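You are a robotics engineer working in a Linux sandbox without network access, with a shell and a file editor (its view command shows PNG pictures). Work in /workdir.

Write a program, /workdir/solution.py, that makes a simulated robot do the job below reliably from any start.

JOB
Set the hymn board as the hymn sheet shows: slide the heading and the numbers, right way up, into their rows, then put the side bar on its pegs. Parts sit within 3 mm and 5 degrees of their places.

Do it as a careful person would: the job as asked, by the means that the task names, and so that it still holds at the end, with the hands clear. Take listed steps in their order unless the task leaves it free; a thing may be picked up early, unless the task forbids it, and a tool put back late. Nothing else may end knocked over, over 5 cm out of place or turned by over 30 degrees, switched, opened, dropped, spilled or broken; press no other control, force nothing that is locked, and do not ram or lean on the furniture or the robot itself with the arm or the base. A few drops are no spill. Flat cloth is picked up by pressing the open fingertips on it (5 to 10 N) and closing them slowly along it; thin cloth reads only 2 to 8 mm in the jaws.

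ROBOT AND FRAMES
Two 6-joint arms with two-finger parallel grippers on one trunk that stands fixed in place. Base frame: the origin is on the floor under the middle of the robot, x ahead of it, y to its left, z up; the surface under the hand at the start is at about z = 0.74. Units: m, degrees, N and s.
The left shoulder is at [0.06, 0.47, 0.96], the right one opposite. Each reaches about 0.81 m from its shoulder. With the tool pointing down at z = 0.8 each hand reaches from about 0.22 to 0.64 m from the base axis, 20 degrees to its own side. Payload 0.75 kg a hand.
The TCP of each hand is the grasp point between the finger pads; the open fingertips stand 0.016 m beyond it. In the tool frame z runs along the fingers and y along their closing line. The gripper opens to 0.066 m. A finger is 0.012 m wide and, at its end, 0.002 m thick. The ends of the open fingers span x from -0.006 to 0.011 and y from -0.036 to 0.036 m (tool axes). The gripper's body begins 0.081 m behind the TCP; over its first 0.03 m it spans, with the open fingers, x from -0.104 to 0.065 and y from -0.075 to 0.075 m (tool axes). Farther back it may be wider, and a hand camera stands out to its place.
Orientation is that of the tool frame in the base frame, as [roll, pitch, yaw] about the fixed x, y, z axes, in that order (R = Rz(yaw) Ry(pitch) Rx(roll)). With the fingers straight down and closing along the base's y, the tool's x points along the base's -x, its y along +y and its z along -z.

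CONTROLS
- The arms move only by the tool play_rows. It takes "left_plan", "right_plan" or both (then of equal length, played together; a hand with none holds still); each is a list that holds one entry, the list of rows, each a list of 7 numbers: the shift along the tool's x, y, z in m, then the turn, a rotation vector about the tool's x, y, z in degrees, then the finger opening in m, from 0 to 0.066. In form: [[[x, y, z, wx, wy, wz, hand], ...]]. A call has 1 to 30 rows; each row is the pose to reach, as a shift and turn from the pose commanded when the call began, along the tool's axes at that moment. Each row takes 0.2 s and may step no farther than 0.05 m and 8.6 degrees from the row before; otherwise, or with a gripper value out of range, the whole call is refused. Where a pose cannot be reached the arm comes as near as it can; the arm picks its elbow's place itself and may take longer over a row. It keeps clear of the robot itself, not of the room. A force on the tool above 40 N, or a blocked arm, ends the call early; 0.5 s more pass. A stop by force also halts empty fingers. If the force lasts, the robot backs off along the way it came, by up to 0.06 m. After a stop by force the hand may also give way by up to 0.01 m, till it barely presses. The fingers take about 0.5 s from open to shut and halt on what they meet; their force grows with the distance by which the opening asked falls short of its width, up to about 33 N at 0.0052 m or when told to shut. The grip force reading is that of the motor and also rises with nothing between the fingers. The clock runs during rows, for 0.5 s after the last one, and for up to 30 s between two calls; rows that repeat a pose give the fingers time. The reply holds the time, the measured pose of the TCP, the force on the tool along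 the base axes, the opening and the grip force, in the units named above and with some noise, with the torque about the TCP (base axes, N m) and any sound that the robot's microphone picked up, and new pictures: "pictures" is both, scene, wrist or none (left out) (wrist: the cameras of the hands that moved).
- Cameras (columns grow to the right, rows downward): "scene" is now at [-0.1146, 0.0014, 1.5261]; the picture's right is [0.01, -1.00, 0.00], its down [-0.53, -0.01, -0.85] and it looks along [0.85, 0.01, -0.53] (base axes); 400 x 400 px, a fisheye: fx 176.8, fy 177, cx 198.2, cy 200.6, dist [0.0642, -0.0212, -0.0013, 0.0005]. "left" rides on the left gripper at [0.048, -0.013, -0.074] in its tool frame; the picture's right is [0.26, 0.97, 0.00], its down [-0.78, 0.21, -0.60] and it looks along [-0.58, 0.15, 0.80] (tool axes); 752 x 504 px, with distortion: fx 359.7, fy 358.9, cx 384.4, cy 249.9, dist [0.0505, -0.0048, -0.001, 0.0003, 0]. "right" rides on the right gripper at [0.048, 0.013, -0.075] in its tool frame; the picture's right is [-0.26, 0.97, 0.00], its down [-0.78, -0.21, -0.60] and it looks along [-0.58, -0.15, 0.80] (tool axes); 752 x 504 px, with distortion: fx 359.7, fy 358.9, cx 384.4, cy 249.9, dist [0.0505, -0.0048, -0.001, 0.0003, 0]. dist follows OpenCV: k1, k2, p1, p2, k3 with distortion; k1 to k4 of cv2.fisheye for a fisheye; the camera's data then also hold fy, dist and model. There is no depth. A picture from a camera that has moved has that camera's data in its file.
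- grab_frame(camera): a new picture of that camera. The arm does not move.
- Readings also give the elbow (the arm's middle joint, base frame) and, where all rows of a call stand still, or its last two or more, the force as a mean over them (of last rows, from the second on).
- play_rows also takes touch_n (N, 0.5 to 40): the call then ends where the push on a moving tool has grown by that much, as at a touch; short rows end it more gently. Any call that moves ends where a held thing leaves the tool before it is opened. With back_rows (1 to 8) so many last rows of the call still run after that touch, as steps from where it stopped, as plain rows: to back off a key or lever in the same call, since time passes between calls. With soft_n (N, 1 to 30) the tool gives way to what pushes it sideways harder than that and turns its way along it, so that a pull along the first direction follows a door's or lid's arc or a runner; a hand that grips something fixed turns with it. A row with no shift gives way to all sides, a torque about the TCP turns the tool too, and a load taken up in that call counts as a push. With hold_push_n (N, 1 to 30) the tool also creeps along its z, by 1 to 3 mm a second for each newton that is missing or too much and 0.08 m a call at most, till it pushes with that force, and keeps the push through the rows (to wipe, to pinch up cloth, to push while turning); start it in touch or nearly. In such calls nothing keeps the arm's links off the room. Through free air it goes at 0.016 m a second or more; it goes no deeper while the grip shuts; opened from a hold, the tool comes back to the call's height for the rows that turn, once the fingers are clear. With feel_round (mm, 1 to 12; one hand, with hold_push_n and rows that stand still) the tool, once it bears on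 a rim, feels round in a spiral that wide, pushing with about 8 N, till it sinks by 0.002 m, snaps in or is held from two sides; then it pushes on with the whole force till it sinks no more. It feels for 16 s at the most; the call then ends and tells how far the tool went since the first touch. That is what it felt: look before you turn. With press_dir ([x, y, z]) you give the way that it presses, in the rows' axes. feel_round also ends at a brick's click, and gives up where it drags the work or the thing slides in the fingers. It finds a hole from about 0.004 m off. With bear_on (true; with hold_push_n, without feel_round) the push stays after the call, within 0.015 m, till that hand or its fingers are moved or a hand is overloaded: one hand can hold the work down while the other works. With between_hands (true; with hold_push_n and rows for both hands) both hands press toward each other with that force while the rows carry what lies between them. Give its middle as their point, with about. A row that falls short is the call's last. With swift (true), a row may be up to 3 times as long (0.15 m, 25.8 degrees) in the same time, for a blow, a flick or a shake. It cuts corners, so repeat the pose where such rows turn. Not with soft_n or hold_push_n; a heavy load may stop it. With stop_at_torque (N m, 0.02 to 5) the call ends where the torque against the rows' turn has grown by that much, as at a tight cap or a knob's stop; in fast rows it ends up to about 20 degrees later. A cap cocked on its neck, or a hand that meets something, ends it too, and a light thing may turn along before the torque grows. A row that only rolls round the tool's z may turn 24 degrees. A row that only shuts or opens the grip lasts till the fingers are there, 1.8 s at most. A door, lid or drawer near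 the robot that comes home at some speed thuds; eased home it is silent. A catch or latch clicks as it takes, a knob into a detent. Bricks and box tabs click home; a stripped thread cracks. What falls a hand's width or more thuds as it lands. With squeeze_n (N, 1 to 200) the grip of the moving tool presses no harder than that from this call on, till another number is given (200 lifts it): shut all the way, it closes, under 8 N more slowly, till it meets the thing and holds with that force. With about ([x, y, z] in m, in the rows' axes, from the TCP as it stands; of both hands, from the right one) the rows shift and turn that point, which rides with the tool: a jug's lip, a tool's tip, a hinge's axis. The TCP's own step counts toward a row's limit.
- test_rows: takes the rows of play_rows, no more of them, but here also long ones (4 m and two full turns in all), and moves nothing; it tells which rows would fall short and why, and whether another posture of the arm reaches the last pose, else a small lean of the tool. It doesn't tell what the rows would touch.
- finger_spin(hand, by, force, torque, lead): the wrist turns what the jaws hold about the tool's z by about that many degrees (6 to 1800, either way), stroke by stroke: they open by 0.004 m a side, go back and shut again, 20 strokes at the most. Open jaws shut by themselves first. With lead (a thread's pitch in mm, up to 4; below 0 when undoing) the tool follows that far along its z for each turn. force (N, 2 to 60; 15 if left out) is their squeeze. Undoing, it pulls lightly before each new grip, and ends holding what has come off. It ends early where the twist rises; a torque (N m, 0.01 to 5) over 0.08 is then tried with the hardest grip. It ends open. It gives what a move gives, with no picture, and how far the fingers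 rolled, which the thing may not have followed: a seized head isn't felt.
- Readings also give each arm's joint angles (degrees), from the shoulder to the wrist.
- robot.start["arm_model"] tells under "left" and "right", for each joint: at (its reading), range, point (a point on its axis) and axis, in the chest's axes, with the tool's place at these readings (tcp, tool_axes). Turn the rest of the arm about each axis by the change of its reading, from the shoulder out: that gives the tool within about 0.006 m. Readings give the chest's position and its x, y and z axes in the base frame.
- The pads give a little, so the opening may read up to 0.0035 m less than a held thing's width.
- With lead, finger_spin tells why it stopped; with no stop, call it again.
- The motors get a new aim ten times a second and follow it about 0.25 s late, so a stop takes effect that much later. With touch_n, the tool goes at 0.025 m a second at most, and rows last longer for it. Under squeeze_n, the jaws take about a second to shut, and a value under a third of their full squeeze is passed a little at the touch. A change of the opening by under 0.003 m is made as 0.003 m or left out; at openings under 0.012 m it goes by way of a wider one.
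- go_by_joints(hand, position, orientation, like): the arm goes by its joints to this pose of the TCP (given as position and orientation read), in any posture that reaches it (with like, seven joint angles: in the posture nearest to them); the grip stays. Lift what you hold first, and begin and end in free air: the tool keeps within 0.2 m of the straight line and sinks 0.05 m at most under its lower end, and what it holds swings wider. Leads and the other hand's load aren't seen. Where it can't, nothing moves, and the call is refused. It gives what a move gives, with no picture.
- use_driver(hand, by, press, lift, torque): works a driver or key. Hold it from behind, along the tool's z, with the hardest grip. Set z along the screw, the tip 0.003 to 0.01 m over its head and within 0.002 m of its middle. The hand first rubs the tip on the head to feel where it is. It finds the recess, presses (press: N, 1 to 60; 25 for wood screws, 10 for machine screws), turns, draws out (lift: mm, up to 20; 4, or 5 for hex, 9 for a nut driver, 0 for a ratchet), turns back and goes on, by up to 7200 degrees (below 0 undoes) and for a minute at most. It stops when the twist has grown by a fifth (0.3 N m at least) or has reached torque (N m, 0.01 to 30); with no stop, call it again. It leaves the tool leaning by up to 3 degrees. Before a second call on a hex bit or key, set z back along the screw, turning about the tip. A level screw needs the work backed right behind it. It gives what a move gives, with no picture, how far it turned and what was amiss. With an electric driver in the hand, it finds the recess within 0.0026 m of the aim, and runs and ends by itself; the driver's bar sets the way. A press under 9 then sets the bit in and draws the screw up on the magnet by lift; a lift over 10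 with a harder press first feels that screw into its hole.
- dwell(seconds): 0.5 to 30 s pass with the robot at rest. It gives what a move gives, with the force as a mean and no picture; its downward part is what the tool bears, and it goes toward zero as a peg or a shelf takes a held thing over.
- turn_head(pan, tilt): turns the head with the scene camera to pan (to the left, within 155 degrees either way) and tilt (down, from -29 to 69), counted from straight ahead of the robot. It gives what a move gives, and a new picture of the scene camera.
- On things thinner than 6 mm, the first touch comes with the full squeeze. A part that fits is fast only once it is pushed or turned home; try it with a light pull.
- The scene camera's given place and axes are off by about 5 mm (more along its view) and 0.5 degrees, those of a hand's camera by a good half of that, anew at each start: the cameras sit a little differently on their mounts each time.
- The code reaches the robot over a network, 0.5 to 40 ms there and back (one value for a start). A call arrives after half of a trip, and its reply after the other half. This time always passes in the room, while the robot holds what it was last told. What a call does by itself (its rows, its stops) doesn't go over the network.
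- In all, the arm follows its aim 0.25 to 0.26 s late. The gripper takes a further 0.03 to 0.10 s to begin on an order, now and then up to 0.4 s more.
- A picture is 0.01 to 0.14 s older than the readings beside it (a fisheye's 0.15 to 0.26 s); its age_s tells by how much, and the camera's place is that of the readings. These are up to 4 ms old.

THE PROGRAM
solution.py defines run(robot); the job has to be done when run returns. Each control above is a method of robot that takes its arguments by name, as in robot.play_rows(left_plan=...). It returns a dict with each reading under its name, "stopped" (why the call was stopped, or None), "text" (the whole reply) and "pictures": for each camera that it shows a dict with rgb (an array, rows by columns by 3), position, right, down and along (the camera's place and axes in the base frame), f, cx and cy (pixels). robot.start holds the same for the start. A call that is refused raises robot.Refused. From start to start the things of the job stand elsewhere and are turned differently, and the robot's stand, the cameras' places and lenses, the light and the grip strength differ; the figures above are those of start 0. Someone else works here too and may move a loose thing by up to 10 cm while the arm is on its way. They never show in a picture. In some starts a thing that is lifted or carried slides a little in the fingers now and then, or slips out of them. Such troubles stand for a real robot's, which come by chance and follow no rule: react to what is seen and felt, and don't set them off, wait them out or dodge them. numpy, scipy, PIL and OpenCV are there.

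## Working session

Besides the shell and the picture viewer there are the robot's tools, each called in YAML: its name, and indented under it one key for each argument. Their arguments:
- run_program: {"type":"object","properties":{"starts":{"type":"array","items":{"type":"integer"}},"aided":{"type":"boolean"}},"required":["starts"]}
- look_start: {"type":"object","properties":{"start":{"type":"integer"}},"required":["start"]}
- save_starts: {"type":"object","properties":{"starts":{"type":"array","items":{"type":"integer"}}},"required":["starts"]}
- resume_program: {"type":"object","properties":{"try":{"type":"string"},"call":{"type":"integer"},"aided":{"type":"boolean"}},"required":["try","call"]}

Start 0 reads:
time: 0.0
left_position: [0.3965, 0.3189, 1.0801]
left_orientation: [179.5, -0.8, 179.9]
left_contact_force: [0.0, -0.2, -0.2]
left_moment: [0.01, -0.02, -0.01]
left_grip_width: 0.066
left_grasp_force: 0.0
left_joint angles: [24.2, 2.6, 0.0, 83.1, -0.1, 95.3, 24.1]
left_elbow: [0.1269, 0.44, 1.2569]
right_position: [0.3411, -0.0889, 1.0306]
right_orientation: [-179.2, -0.6, -179.7]
right_contact_force: [0.3, -0.5, 0.1]
right_moment: [-0.01, 0.02, 0.02]
right_grip_width: 0.066
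right_grasp_force: 0.0
right_joint angles: [53.6, 24.3, 0.0, 61.5, 0.0, 95.2, 53.3]
right_elbow: [0.166, -0.3269, 1.209]
chest position: [-0.0001, 0.0001, 0.9601]
chest axes: [[1.0, 0.0, 0.0], [0.0, 1.0, 0.0], [0.0, 0.0, 1.0]]
head pan, tilt: [0.8, 32.3]
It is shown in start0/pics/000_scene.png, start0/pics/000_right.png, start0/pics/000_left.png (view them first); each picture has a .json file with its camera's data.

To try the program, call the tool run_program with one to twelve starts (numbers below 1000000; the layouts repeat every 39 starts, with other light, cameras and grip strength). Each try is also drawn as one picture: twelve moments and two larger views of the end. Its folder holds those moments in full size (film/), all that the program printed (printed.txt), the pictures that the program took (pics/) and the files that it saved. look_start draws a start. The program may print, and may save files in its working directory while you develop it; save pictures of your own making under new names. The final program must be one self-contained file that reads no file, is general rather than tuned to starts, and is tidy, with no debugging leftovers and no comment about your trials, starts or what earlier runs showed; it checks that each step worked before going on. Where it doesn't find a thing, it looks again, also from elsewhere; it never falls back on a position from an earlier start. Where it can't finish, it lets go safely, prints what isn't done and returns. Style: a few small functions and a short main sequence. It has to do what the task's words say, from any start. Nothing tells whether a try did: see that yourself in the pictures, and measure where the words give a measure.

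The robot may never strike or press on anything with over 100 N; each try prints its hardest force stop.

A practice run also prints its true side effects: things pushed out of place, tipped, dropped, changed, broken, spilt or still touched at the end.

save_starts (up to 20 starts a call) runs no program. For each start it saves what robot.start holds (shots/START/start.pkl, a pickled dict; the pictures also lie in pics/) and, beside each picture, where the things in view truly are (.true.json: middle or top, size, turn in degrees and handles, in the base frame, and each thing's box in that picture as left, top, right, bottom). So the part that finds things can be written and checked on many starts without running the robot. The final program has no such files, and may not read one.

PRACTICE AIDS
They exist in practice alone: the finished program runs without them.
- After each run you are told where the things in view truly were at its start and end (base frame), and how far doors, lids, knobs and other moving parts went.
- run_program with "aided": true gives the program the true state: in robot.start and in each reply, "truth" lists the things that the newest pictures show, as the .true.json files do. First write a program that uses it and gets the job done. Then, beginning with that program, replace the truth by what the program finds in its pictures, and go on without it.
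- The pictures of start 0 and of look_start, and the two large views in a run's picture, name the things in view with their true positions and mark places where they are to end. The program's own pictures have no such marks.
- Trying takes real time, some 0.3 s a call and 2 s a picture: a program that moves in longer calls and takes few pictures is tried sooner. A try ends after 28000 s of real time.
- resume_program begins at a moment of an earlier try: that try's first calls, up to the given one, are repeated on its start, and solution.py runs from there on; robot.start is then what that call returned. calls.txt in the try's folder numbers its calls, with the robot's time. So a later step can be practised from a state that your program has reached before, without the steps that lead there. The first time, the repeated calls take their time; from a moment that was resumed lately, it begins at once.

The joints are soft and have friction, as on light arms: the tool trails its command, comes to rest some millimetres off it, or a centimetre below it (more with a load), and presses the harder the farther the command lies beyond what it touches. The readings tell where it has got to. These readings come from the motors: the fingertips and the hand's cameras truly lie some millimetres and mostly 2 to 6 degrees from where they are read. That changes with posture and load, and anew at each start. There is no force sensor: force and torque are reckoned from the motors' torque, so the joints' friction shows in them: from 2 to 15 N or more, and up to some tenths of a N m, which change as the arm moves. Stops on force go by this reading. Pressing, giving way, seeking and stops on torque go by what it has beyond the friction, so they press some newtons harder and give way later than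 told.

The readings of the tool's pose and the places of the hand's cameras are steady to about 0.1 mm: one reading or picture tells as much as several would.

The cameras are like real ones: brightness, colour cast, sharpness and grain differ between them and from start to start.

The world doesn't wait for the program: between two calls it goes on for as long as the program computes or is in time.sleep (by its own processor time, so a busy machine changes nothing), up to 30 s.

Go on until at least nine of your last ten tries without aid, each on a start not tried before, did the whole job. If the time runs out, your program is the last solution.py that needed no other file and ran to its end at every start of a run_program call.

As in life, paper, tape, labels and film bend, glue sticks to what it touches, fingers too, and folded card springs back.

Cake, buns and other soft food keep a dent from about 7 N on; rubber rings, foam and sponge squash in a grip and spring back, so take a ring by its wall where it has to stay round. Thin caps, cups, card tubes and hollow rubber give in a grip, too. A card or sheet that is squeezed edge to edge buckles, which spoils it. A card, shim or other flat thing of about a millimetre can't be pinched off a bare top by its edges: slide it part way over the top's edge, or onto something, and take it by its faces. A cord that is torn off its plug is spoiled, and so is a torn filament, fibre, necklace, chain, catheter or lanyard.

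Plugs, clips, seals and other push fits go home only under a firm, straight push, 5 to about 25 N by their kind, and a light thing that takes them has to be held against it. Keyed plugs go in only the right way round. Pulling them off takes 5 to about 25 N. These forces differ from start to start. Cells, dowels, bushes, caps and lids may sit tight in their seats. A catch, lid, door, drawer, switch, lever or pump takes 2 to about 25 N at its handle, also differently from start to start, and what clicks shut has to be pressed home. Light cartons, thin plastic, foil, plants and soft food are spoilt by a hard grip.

```bash
cd /workdir; ls -laR . | head -50; cat start0/pics/*.json
```

```text
.:
total 16
drwxr-xr-x  4 agent agent 4096 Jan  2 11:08 .
drwxr-xr-x 22 root  root  4096 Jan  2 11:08 ..
drwxr-xr-x  2 agent agent 4096 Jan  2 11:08 pics
drwxr-xr-x  3 agent agent 4096 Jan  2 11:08 start0

./pics:
total 8
drwxr-xr-x 2 agent agent 4096 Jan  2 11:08 .
drwxr-xr-x 4 agent agent 4096 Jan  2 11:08 ..

./start0:
total 12
drwxr-xr-x 3 agent agent 4096 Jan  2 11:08 .
drwxr-xr-x 4 agent agent 4096 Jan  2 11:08 ..
drwxr-xr-x 2 agent agent 4096 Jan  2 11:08 pics

./start0/pics:
total 1320
drwxr-xr-x 2 agent agent   4096 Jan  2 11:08 .
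drwxr-xr-x 3 agent agent   4096 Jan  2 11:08 ..
-rw-r--r-- 1 agent agent    275 Jan  1  1970 000_left.json
-rw-r--r-- 1 agent agent 577008 Jan  1  1970 000_left.png
-rw-r--r-- 1 agent agent    276 Jan  1  1970 000_right.json
-rw-r--r-- 1 agent agent 494258 Jan  1  1970 000_right.png
-rw-r--r-- 1 agent agent    276 Jan  1  1970 000_scene.json
-rw-r--r-- 1 agent agent 256329 Jan  1  1970 000_scene.png
{"position": [0.3498, 0.3053, 1.1545], "right": [-0.2554, 0.9668, 0.0114], "down": [0.7842, 0.2002, 0.5874], "along": [0.5655, 0.159, -0.8092], "f": 359.7, "cx": 384.4, "cy": 249.9, "fy": 358.9, "dist": [0.0505, -0.0048, -0.001, 0.0003, 0], "model": "radial", "age_s": 0.042}{"position": [0.294, -0.0756, 1.1057], "right": [0.2505, 0.968, -0.0166], "down": [0.7834, -0.1926, 0.591], "along": [0.5689, -0.1611, -0.8064], "f": 359.7, "cx": 384.4, "cy": 249.9, "fy": 358.9, "dist": [0.0505, -0.0048, -0.001, 0.0003, 0], "model": "radial", "age_s": 0.017}{"position": [-0.1146, 0.0014, 1.5261], "right": [0.0145, -0.9999, 0.0], "down": [-0.5344, -0.0078, -0.8452], "along": [0.8451, 0.0123, -0.5344], "f": 176.8, "cx": 198.2, "cy": 200.6, "fy": 177.0, "dist": [0.0642, -0.0212, -0.0013, 0.0005], "model": "fisheye", "age_s": 0.216}
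```

View /workdir/start0/pics/000_scene.png

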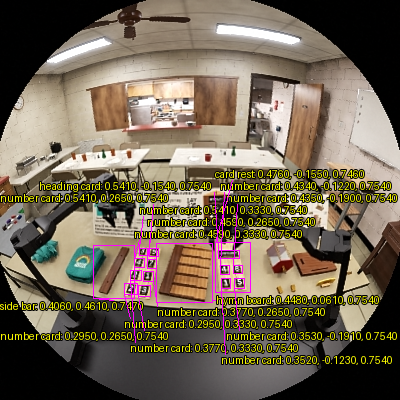

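View /workdir/start0/pics/000_right.png

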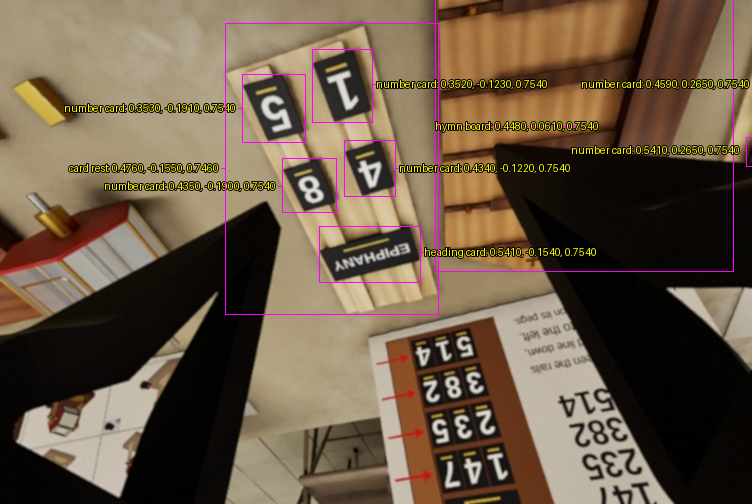

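View /workdir/start0/pics/000_left.png

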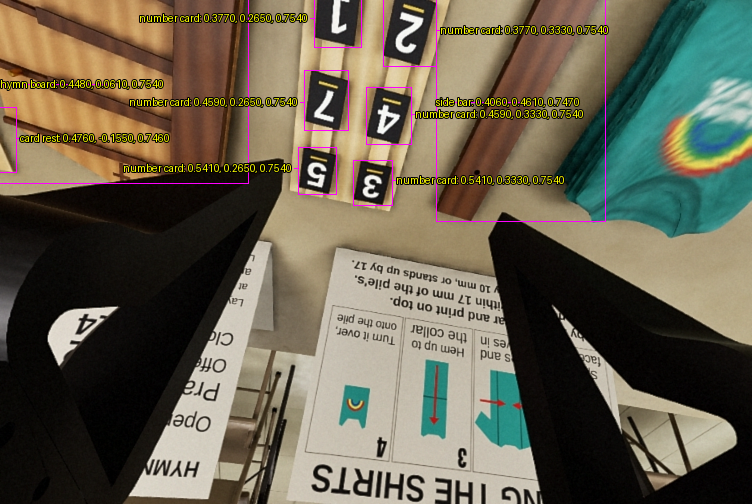

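save_starts:
  starts: [0,1,2,3,4,5,6,7,8,9,10,11,12,13,14,15,16,17,18,19]

```text
shots/0: start.pkl, pics/000_scene.true.json, pics/000_right.true.json, pics/000_left.true.json
shots/1: start.pkl, pics/000_scene.true.json, pics/000_right.true.json, pics/000_left.true.json
shots/2: start.pkl, pics/000_scene.true.json, pics/000_right.true.json, pics/000_left.true.json
shots/3: start.pkl, pics/000_scene.true.json, pics/000_right.true.json, pics/000_left.true.json
shots/4: start.pkl, pics/000_scene.true.json, pics/000_right.true.json, pics/000_left.true.json
shots/5: start.pkl, pics/000_scene.true.json, pics/000_right.true.json, pics/000_left.true.json
shots/6: start.pkl, pics/000_scene.true.json, pics/000_right.true.json, pics/000_left.true.json
shots/7: start.pkl, pics/000_scene.true.json, pics/000_right.true.json, pics/000_left.true.json
shots/8: start.pkl, pics/000_scene.true.json, pics/000_right.true.json, pics/000_left.true.json
shots/9: start.pkl, pics/000_scene.true.json, pics/000_right.true.json, pics/000_left.true.json
shots/10: start.pkl, pics/000_scene.true.json, pics/000_right.true.json, pics/000_left.true.json
shots/11: start.pkl, pics/000_scene.true.json, pics/000_right.true.json, pics/000_left.true.json
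shots/12: start.pkl, pics/000_scene.true.json, pics/000_right.true.json, pics/000_left.true.json
shots/13: start.pkl, pics/000_scene.true.json, pics/000_right.true.json, pics/000_left.true.json
shots/14: start.pkl, pics/000_scene.true.json, pics/000_right.true.json, pics/000_left.true.json
shots/15: start.pkl, pics/000_scene.true.json, pics/000_right.true.json, pics/000_left.true.json
shots/16: start.pkl, pics/000_scene.true.json, pics/000_right.true.json, pics/000_left.true.json
shots/17: start.pkl, pics/000_scene.true.json, pics/000_right.true.json, pics/000_left.true.json
shots/18: start.pkl, pics/000_scene.true.json, pics/000_right.true.json, pics/000_left.true.json
shots/19: start.pkl, pics/000_scene.true.json, pics/000_right.true.json, pics/000_left.true.json
```

```bash
cd /workdir; ls -R shots | head -40; nproc; free -g; python3 -c "import cv2,scipy,numpy,PIL;print(cv2.__version__,scipy.__version__,numpy.__version__,PIL.__version__)"; python3 --version; pip list 2>/dev/null
```

```text
shots:
0
1
10
11
12
13
14
15
16
17
18
19
2
3
4
5
6
7
8
9

shots/0:
pics
start.pkl

shots/0/pics:
000_left.json
000_left.png
000_left.true.json
000_right.json
000_right.png
000_right.true.json
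000_scene.json
000_scene.png
000_scene.true.json

shots/1:
pics
start.pkl
2
               total        used        free      shared  buff/cache   available
Mem:               3           0           3           0           0           3
Swap:              0           0           0
4.12.0 1.16.1 2.3.5 12.3.0
Python 3.13.15
```

save_starts:
  starts: [20,21,22,23,24,25,26,27,28,29,30,31,32,33,34,35,36,37,38,39]

```text
shots/20: start.pkl, pics/000_scene.true.json, pics/000_right.true.json, pics/000_left.true.json
shots/21: start.pkl, pics/000_scene.true.json, pics/000_right.true.json, pics/000_left.true.json
shots/22: start.pkl, pics/000_scene.true.json, pics/000_right.true.json, pics/000_left.true.json
shots/23: start.pkl, pics/000_scene.true.json, pics/000_right.true.json, pics/000_left.true.json
shots/24: start.pkl, pics/000_scene.true.json, pics/000_right.true.json, pics/000_left.true.json
shots/25: start.pkl, pics/000_scene.true.json, pics/000_right.true.json, pics/000_left.true.json
shots/26: start.pkl, pics/000_scene.true.json, pics/000_right.true.json, pics/000_left.true.json
shots/27: start.pkl, pics/000_scene.true.json, pics/000_right.true.json, pics/000_left.true.json
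shots/28: start.pkl, pics/000_scene.true.json, pics/000_right.true.json, pics/000_left.true.json
shots/29: start.pkl, pics/000_scene.true.json, pics/000_right.true.json, pics/000_left.true.json
shots/30: start.pkl, pics/000_scene.true.json, pics/000_right.true.json, pics/000_left.true.json
shots/31: start.pkl, pics/000_scene.true.json, pics/000_right.true.json, pics/000_left.true.json
shots/32: start.pkl, pics/000_scene.true.json, pics/000_right.true.json, pics/000_left.true.json
shots/33: start.pkl, pics/000_scene.true.json, pics/000_right.true.json, pics/000_left.true.json
shots/34: start.pkl, pics/000_scene.true.json, pics/000_right.true.json, pics/000_left.true.json
shots/35: start.pkl, pics/000_scene.true.json, pics/000_right.true.json, pics/000_left.true.json
shots/36: start.pkl, pics/000_scene.true.json, pics/000_right.true.json, pics/000_left.true.json
shots/37: start.pkl, pics/000_scene.true.json, pics/000_right.true.json, pics/000_left.true.json
shots/38: start.pkl, pics/000_scene.true.json, pics/000_right.true.json, pics/000_left.true.json
shots/39: start.pkl, pics/000_scene.true.json, pics/000_right.true.json, pics/000_left.true.json
```

```bash
cd /workdir; python3 -c "
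import json,pickle
d=json.load(open('shots/0/pics/000_scene.true.json'))
print(json.dumps(d,indent=0)[:200])
for t in (d if isinstance(d,list) else d.values()): print(t)
s=pickle.load(open('shots/0/start.pkl','rb'))
for k,v in s.items():
    if k!='pictures': print(k,':',v)
for k,v in s['pictures'].items(): print(k,{a:(b if a!='rgb' else b.shape) for a,b in v.items()})
"
```

```text
{
"time_s": 0.0,
"things": [
{
"name": "hymn board",
"centre": [
0.448,
0.061,
0.754
],
"size": [
0.216,
0.355,
0.027
],
"yaw": -98.0,
"tilt": 0,
"foot_top_z": [
0.74,
0.767
],
"box": [
156,
243,
212,
0.0
[{'name': 'hymn board', 'centre': [0.448, 0.061, 0.754], 'size': [0.216, 0.355, 0.027], 'yaw': -98.0, 'tilt': 0, 'foot_top_z': [0.74, 0.767], 'box': [156, 243, 212, 302]}, {'name': 'side bar', 'centre': [0.406, 0.461, 0.747], 'size': [0.049, 0.313, 0.015], 'yaw': 85.0, 'tilt': 0, 'foot_top_z': [0.74, 0.755], 'box': [93, 245, 134, 298]}, {'name': 'number card', 'centre': [0.377, 0.265, 0.754], 'size': [0.038, 0.052, 0.003], 'yaw': -87.0, 'tilt': 0, 'foot_top_z': [0.753, 0.756], 'box': [143, 271, 153, 281]}, {'name': 'number card', 'centre': [0.459, 0.333, 0.754], 'size': [0.038, 0.052, 0.003], 'yaw': -91.0, 'tilt': 0, 'foot_top_z': [0.753, 0.756], 'box': [134, 258, 144, 267]}, {'name': 'number card', 'centre': [0.459, 0.265, 0.754], 'size': [0.038, 0.052, 0.003], 'yaw': -91.0, 'tilt': 0, 'foot_top_z': [0.753, 0.756], 'box': [147, 259, 156, 268]}, {'name': 'number card', 'centre': [0.295, 0.333, 0.754], 'size': [0.038, 0.052, 0.003], 'yaw': -92.0, 'tilt': 0, 'foot_top_z': [0.753, 0.756], 'box': [124, 283, 137, 294]}, {'name': 'number card', 'centre': [0.541, 0.333, 0.754], 'size': [0.038, 0.052, 0.003], 'yaw': -89.0, 'tilt': 0, 'foot_top_z': [0.753, 0.756], 'box': [139, 248, 147, 255]}, {'name':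 'number card', 'centre': [0.353, -0.191, 0.754], 'size': [0.038, 0.052, 0.003], 'yaw': -91.0, 'tilt': 0, 'foot_top_z': [0.753, 0.756], 'box': [234, 278, 244, 288]}, {'name': 'number card', 'centre': [0.295, 0.265, 0.754], 'size': [0.038, 0.052, 0.003], 'yaw': -90.0, 'tilt': 0, 'foot_top_z': [0.753, 0.756], 'box': [138, 285, 150, 296]}, {'name': 'number card', 'centre': [0.435, -0.19, 0.754], 'size': [0.038, 0.052, 0.003], 'yaw': -88.0, 'tilt': 0, 'foot_top_z': [0.753, 0.756], 'box': [233, 265, 242, 273]}, {'name': 'number card', 'centre': [0.377, 0.333, 0.754], 'size': [0.038, 0.052, 0.003], 'yaw': -90.0, 'tilt': 0, 'foot_top_z': [0.753, 0.756], 'box': [130, 270, 141, 280]}, {'name': 'number card', 'centre': [0.541, 0.265, 0.754], 'size': [0.038, 0.052, 0.003], 'yaw': -91.0, 'tilt': 0, 'foot_top_z': [0.753, 0.756], 'box': [149, 248, 158, 256]}, {'name': 'number card', 'centre': [0.352, -0.123, 0.754], 'size': [0.038, 0.052, 0.003], 'yaw': -89.0, 'tilt': 0, 'foot_top_z': [0.753, 0.756], 'box': [221, 278, 230, 288]}, {'name': 'number card', 'centre': [0.434, -0.122, 0.754], 'size': [0.038, 0.052, 0.003], 'yaw': -87.0, 'tilt': 0, 'foot_top_z': [0.753, 0.756], 'box': [220, 265, 229, 274]}, {'name': 'heading card', 'centre': [0.541, -0.154, 0.754], 'size': [0.114, 0.052, 0.003], 'yaw': -88.0, 'tilt': 0, 'foot_top_z': [0.753, 0.756], 'box': [218, 250, 239, 258]}, {'name': 'card rest', 'centre': [0.476, -0.155, 0.746], 'size': [0.132, 0.324, 0.013], 'yaw': -89.0, 'tilt': 0, 'foot_top_z': [0.74, 0.753], 'box': [215, 242, 250, 292]}]
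stopped : None
text : time: 0.0
left_position: [0.3965, 0.3189, 1.0801]
left_orientation: [179.5, -0.8, 179.9]
left_contact_force: [0.0, -0.2, -0.2]
left_moment: [0.01, -0.02, -0.01]
left_grip_width: 0.066
left_grasp_force: 0.0
left_joint angles: [24.2, 2.6, 0.0, 83.1, -0.1, 95.3, 24.1]
left_elbow: [0.1269, 0.44, 1.2569]
right_position: [0.3411, -0.0889, 1.0306]
right_orientation: [-179.2, -0.6, -179.7]
right_contact_force: [0.3, -0.5, 0.1]
right_moment: [-0.01, 0.02, 0.02]
right_grip_width: 0.066
right_grasp_force: 0.0
right_joint angles: [53.6, 24.3, 0.0, 61.5, 0.0, 95.2, 53.3]
right_elbow: [0.166, -0.3269, 1.209]
chest position: [-0.0001, 0.0001, 0.9601]
chest axes: [[1.0, 0.0, 0.0], [0.0, 1.0, 0.0], [0.0, 0.0, 1.0]]
head pan, tilt: [0.8, 32.3]
time : 0.0
left_position : [0.3965, 0.3189, 1.0801]
left_orientation : [179.5, -0.8, 179.9]
left_contact_force : [0.0, -0.2, -0.2]
left_moment : [0.01, -0.02, -0.01]
left_grip_width : 0.066
left_grasp_force : 0.0
left_joint angles : [24.2, 2.6, 0.0, 83.1, -0.1, 95.3, 24.1]
left_elbow : [0.1269, 0.44, 1.2569]
right_position : [0.3411, -0.0889, 1.0306]
right_orientation : [-179.2, -0.6, -179.7]
right_contact_force : [0.3, -0.5, 0.1]
right_moment : [-0.01, 0.02, 0.02]
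right_grip_width : 0.066
right_grasp_force : 0.0
right_joint angles : [53.6, 24.3, 0.0, 61.5, 0.0, 95.2, 53.3]
right_elbow : [0.166, -0.3269, 1.209]
chest position : [-0.0001, 0.0001, 0.9601]
chest axes : [[1.0, 0.0, 0.0], [0.0, 1.0, 0.0], [0.0, 0.0, 1.0]]
head pan, tilt : [0.8, 32.3]
arm_model : {'left': {'at': [24.2, 2.59, 0.0, 83.06, -0.07, 95.31, 24.07], 'range': [[-175.0, 175.0], [-104.0, 70.0], [0.0, 0.0], [2.0, 178.0], [-175.0, 175.0], [-105.0, 126.0], [-175.0, 175.0]], 'point': [[0.06, 0.47, -0.0481], [0.06, 0.47, 0.0], [0.06, 0.47, 0.0], [0.1266, 0.4401, 0.297], [0.3085, 0.3583, 0.3122], [0.3995, 0.3174, 0.3198], [0.3979, 0.3183, 0.215]], 'axis': [[0.0, 0.0, -1.0], [0.4099, 0.9121, 0.0], [0.0, 0.0, 0.0], [0.4099, 0.9121, 0.0], [-0.9095, 0.4087, -0.0759], [0.4098, 0.9122, 0.0013], [0.0148, -0.0081, 0.9999]], 'slides': [False, False, False, False, False, False, False], 'tcp': [0.3966, 0.3191, 0.12], 'tool_axes': [[-0.9999, 0.0012, 0.014], [0.0014, 1.0, 0.008], [-0.014, 0.0081, -0.9999]]}, 'right': {'at': [53.59, 24.34, 0.0, 61.53, 0.05, 95.17, 53.28], 'range': [[-175.0, 175.0], [-104.0, 70.0], [0.0, 0.0], [2.0, 178.0], [-175.0, 175.0], [-105.0, 126.0], [-175.0, 175.0]], 'point': [[0.06, -0.47, -0.048], [0.06, -0.47, 0.0], [0.06, -0.47, 0.0], [0.1656, -0.3268, 0.2488], [0.284, -0.1663, 0.2632], [0.3432, -0.086, 0.2704], [0.342, -0.0875, 0.1657]], 'axis': [[0.0, 0.0, 1.0], [-0.8048, 0.5935, 0.0], [0.0, 0.0, 0.0], [-0.8048, 0.5935, 0.0], [0.592, 0.8027, 0.072], [-0.8049, 0.5935, 0.0008], [-0.0114, -0.0141, -0.9998]], 'slides': [False, False, False, False, False, False, False], 'tcp': [0.341, -0.0888, 0.0707], 'tool_axes': [[-0.9999, -0.0046, 0.0106], [-0.0048, 0.9999, -0.014], [-0.0106, -0.0141, -0.9998]]}}
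scene {'position': array([-1.1460e-01,  1.4000e-03,  1.5261e+00]), 'right': array([ 0.0145, -0.9999,  0.    ]), 'down': array([-0.5344, -0.0078, -0.8452]), 'along': array([ 0.8451,  0.0123, -0.5344]), 'f': 176.8, 'cx': 198.2, 'cy': 200.6, 'fy': 177.0, 'dist': array([ 0.0642, -0.0212, -0.0013,  0.0005]), 'model': 'fisheye', 'age_s': 0.216, 'rgb': (400, 400, 3)}
right {'position': array([ 0.294 , -0.0756,  1.1057]), 'right': array([ 0.2505,  0.968 , -0.0166]), 'down': array([ 0.7834, -0.1926,  0.591 ]), 'along': array([ 0.5689, -0.1611, -0.8064]), 'f': 359.7, 'cx': 384.4, 'cy': 249.9, 'fy': 358.9, 'dist': array([ 0.0505, -0.0048, -0.001 ,  0.0003,  0.    ]), 'model': 'radial', 'age_s': 0.017, 'rgb': (504, 752, 3)}
left {'position': array([0.3498, 0.3053, 1.1545]), 'right': array([-0.2554,  0.9668,  0.0114]), 'down': array([0.7842, 0.2002, 0.5874]), 'along': array([ 0.5655,  0.159 , -0.8092]), 'f': 359.7, 'cx': 384.4, 'cy': 249.9, 'fy': 358.9, 'dist': array([ 0.0505, -0.0048, -0.001 ,  0.0003,  0.    ]), 'model': 'radial', 'age_s': 0.042, 'rgb': (504, 752, 3)}
```

```bash
cd /workdir; mkdir -p v; cat > mont.py <<'E'
import cv2,sys,numpy as np
def mont(ims,cols):
    h=max(i.shape[0] for i in ims);w=max(i.shape[1] for i in ims)
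    rows=(len(ims)+cols-1)//cols
    o=np.zeros((rows*h,cols*w,3),np.uint8)
    for k,i in enumerate(ims):
        if i.ndim==2: i=cv2.cvtColor(i,cv2.COLOR_GRAY2BGR)
        o[k//cols*h:k//cols*h+i.shape[0],k%cols*w:k%cols*w+i.shape[1]]=i
    return o
E
python3 -c "
import cv2
from mont import mont
ims=[cv2.resize(cv2.imread(f'shots/{s}/pics/000_scene.png')[160:330,60:340],None,fx=2.3,fy=2.3,interpolation=cv2.INTER_CUBIC) for s in range(12)]
cv2.imwrite('v/a.png',mont(ims,3))
cv2.imwrite('v/b.png',cv2.resize(cv2.imread(f'shots/0/pics/000_scene.png'),None,fx=3,fy=3,interpolation=cv2.INTER_CUBIC))
"
```

```text
(no output)
```

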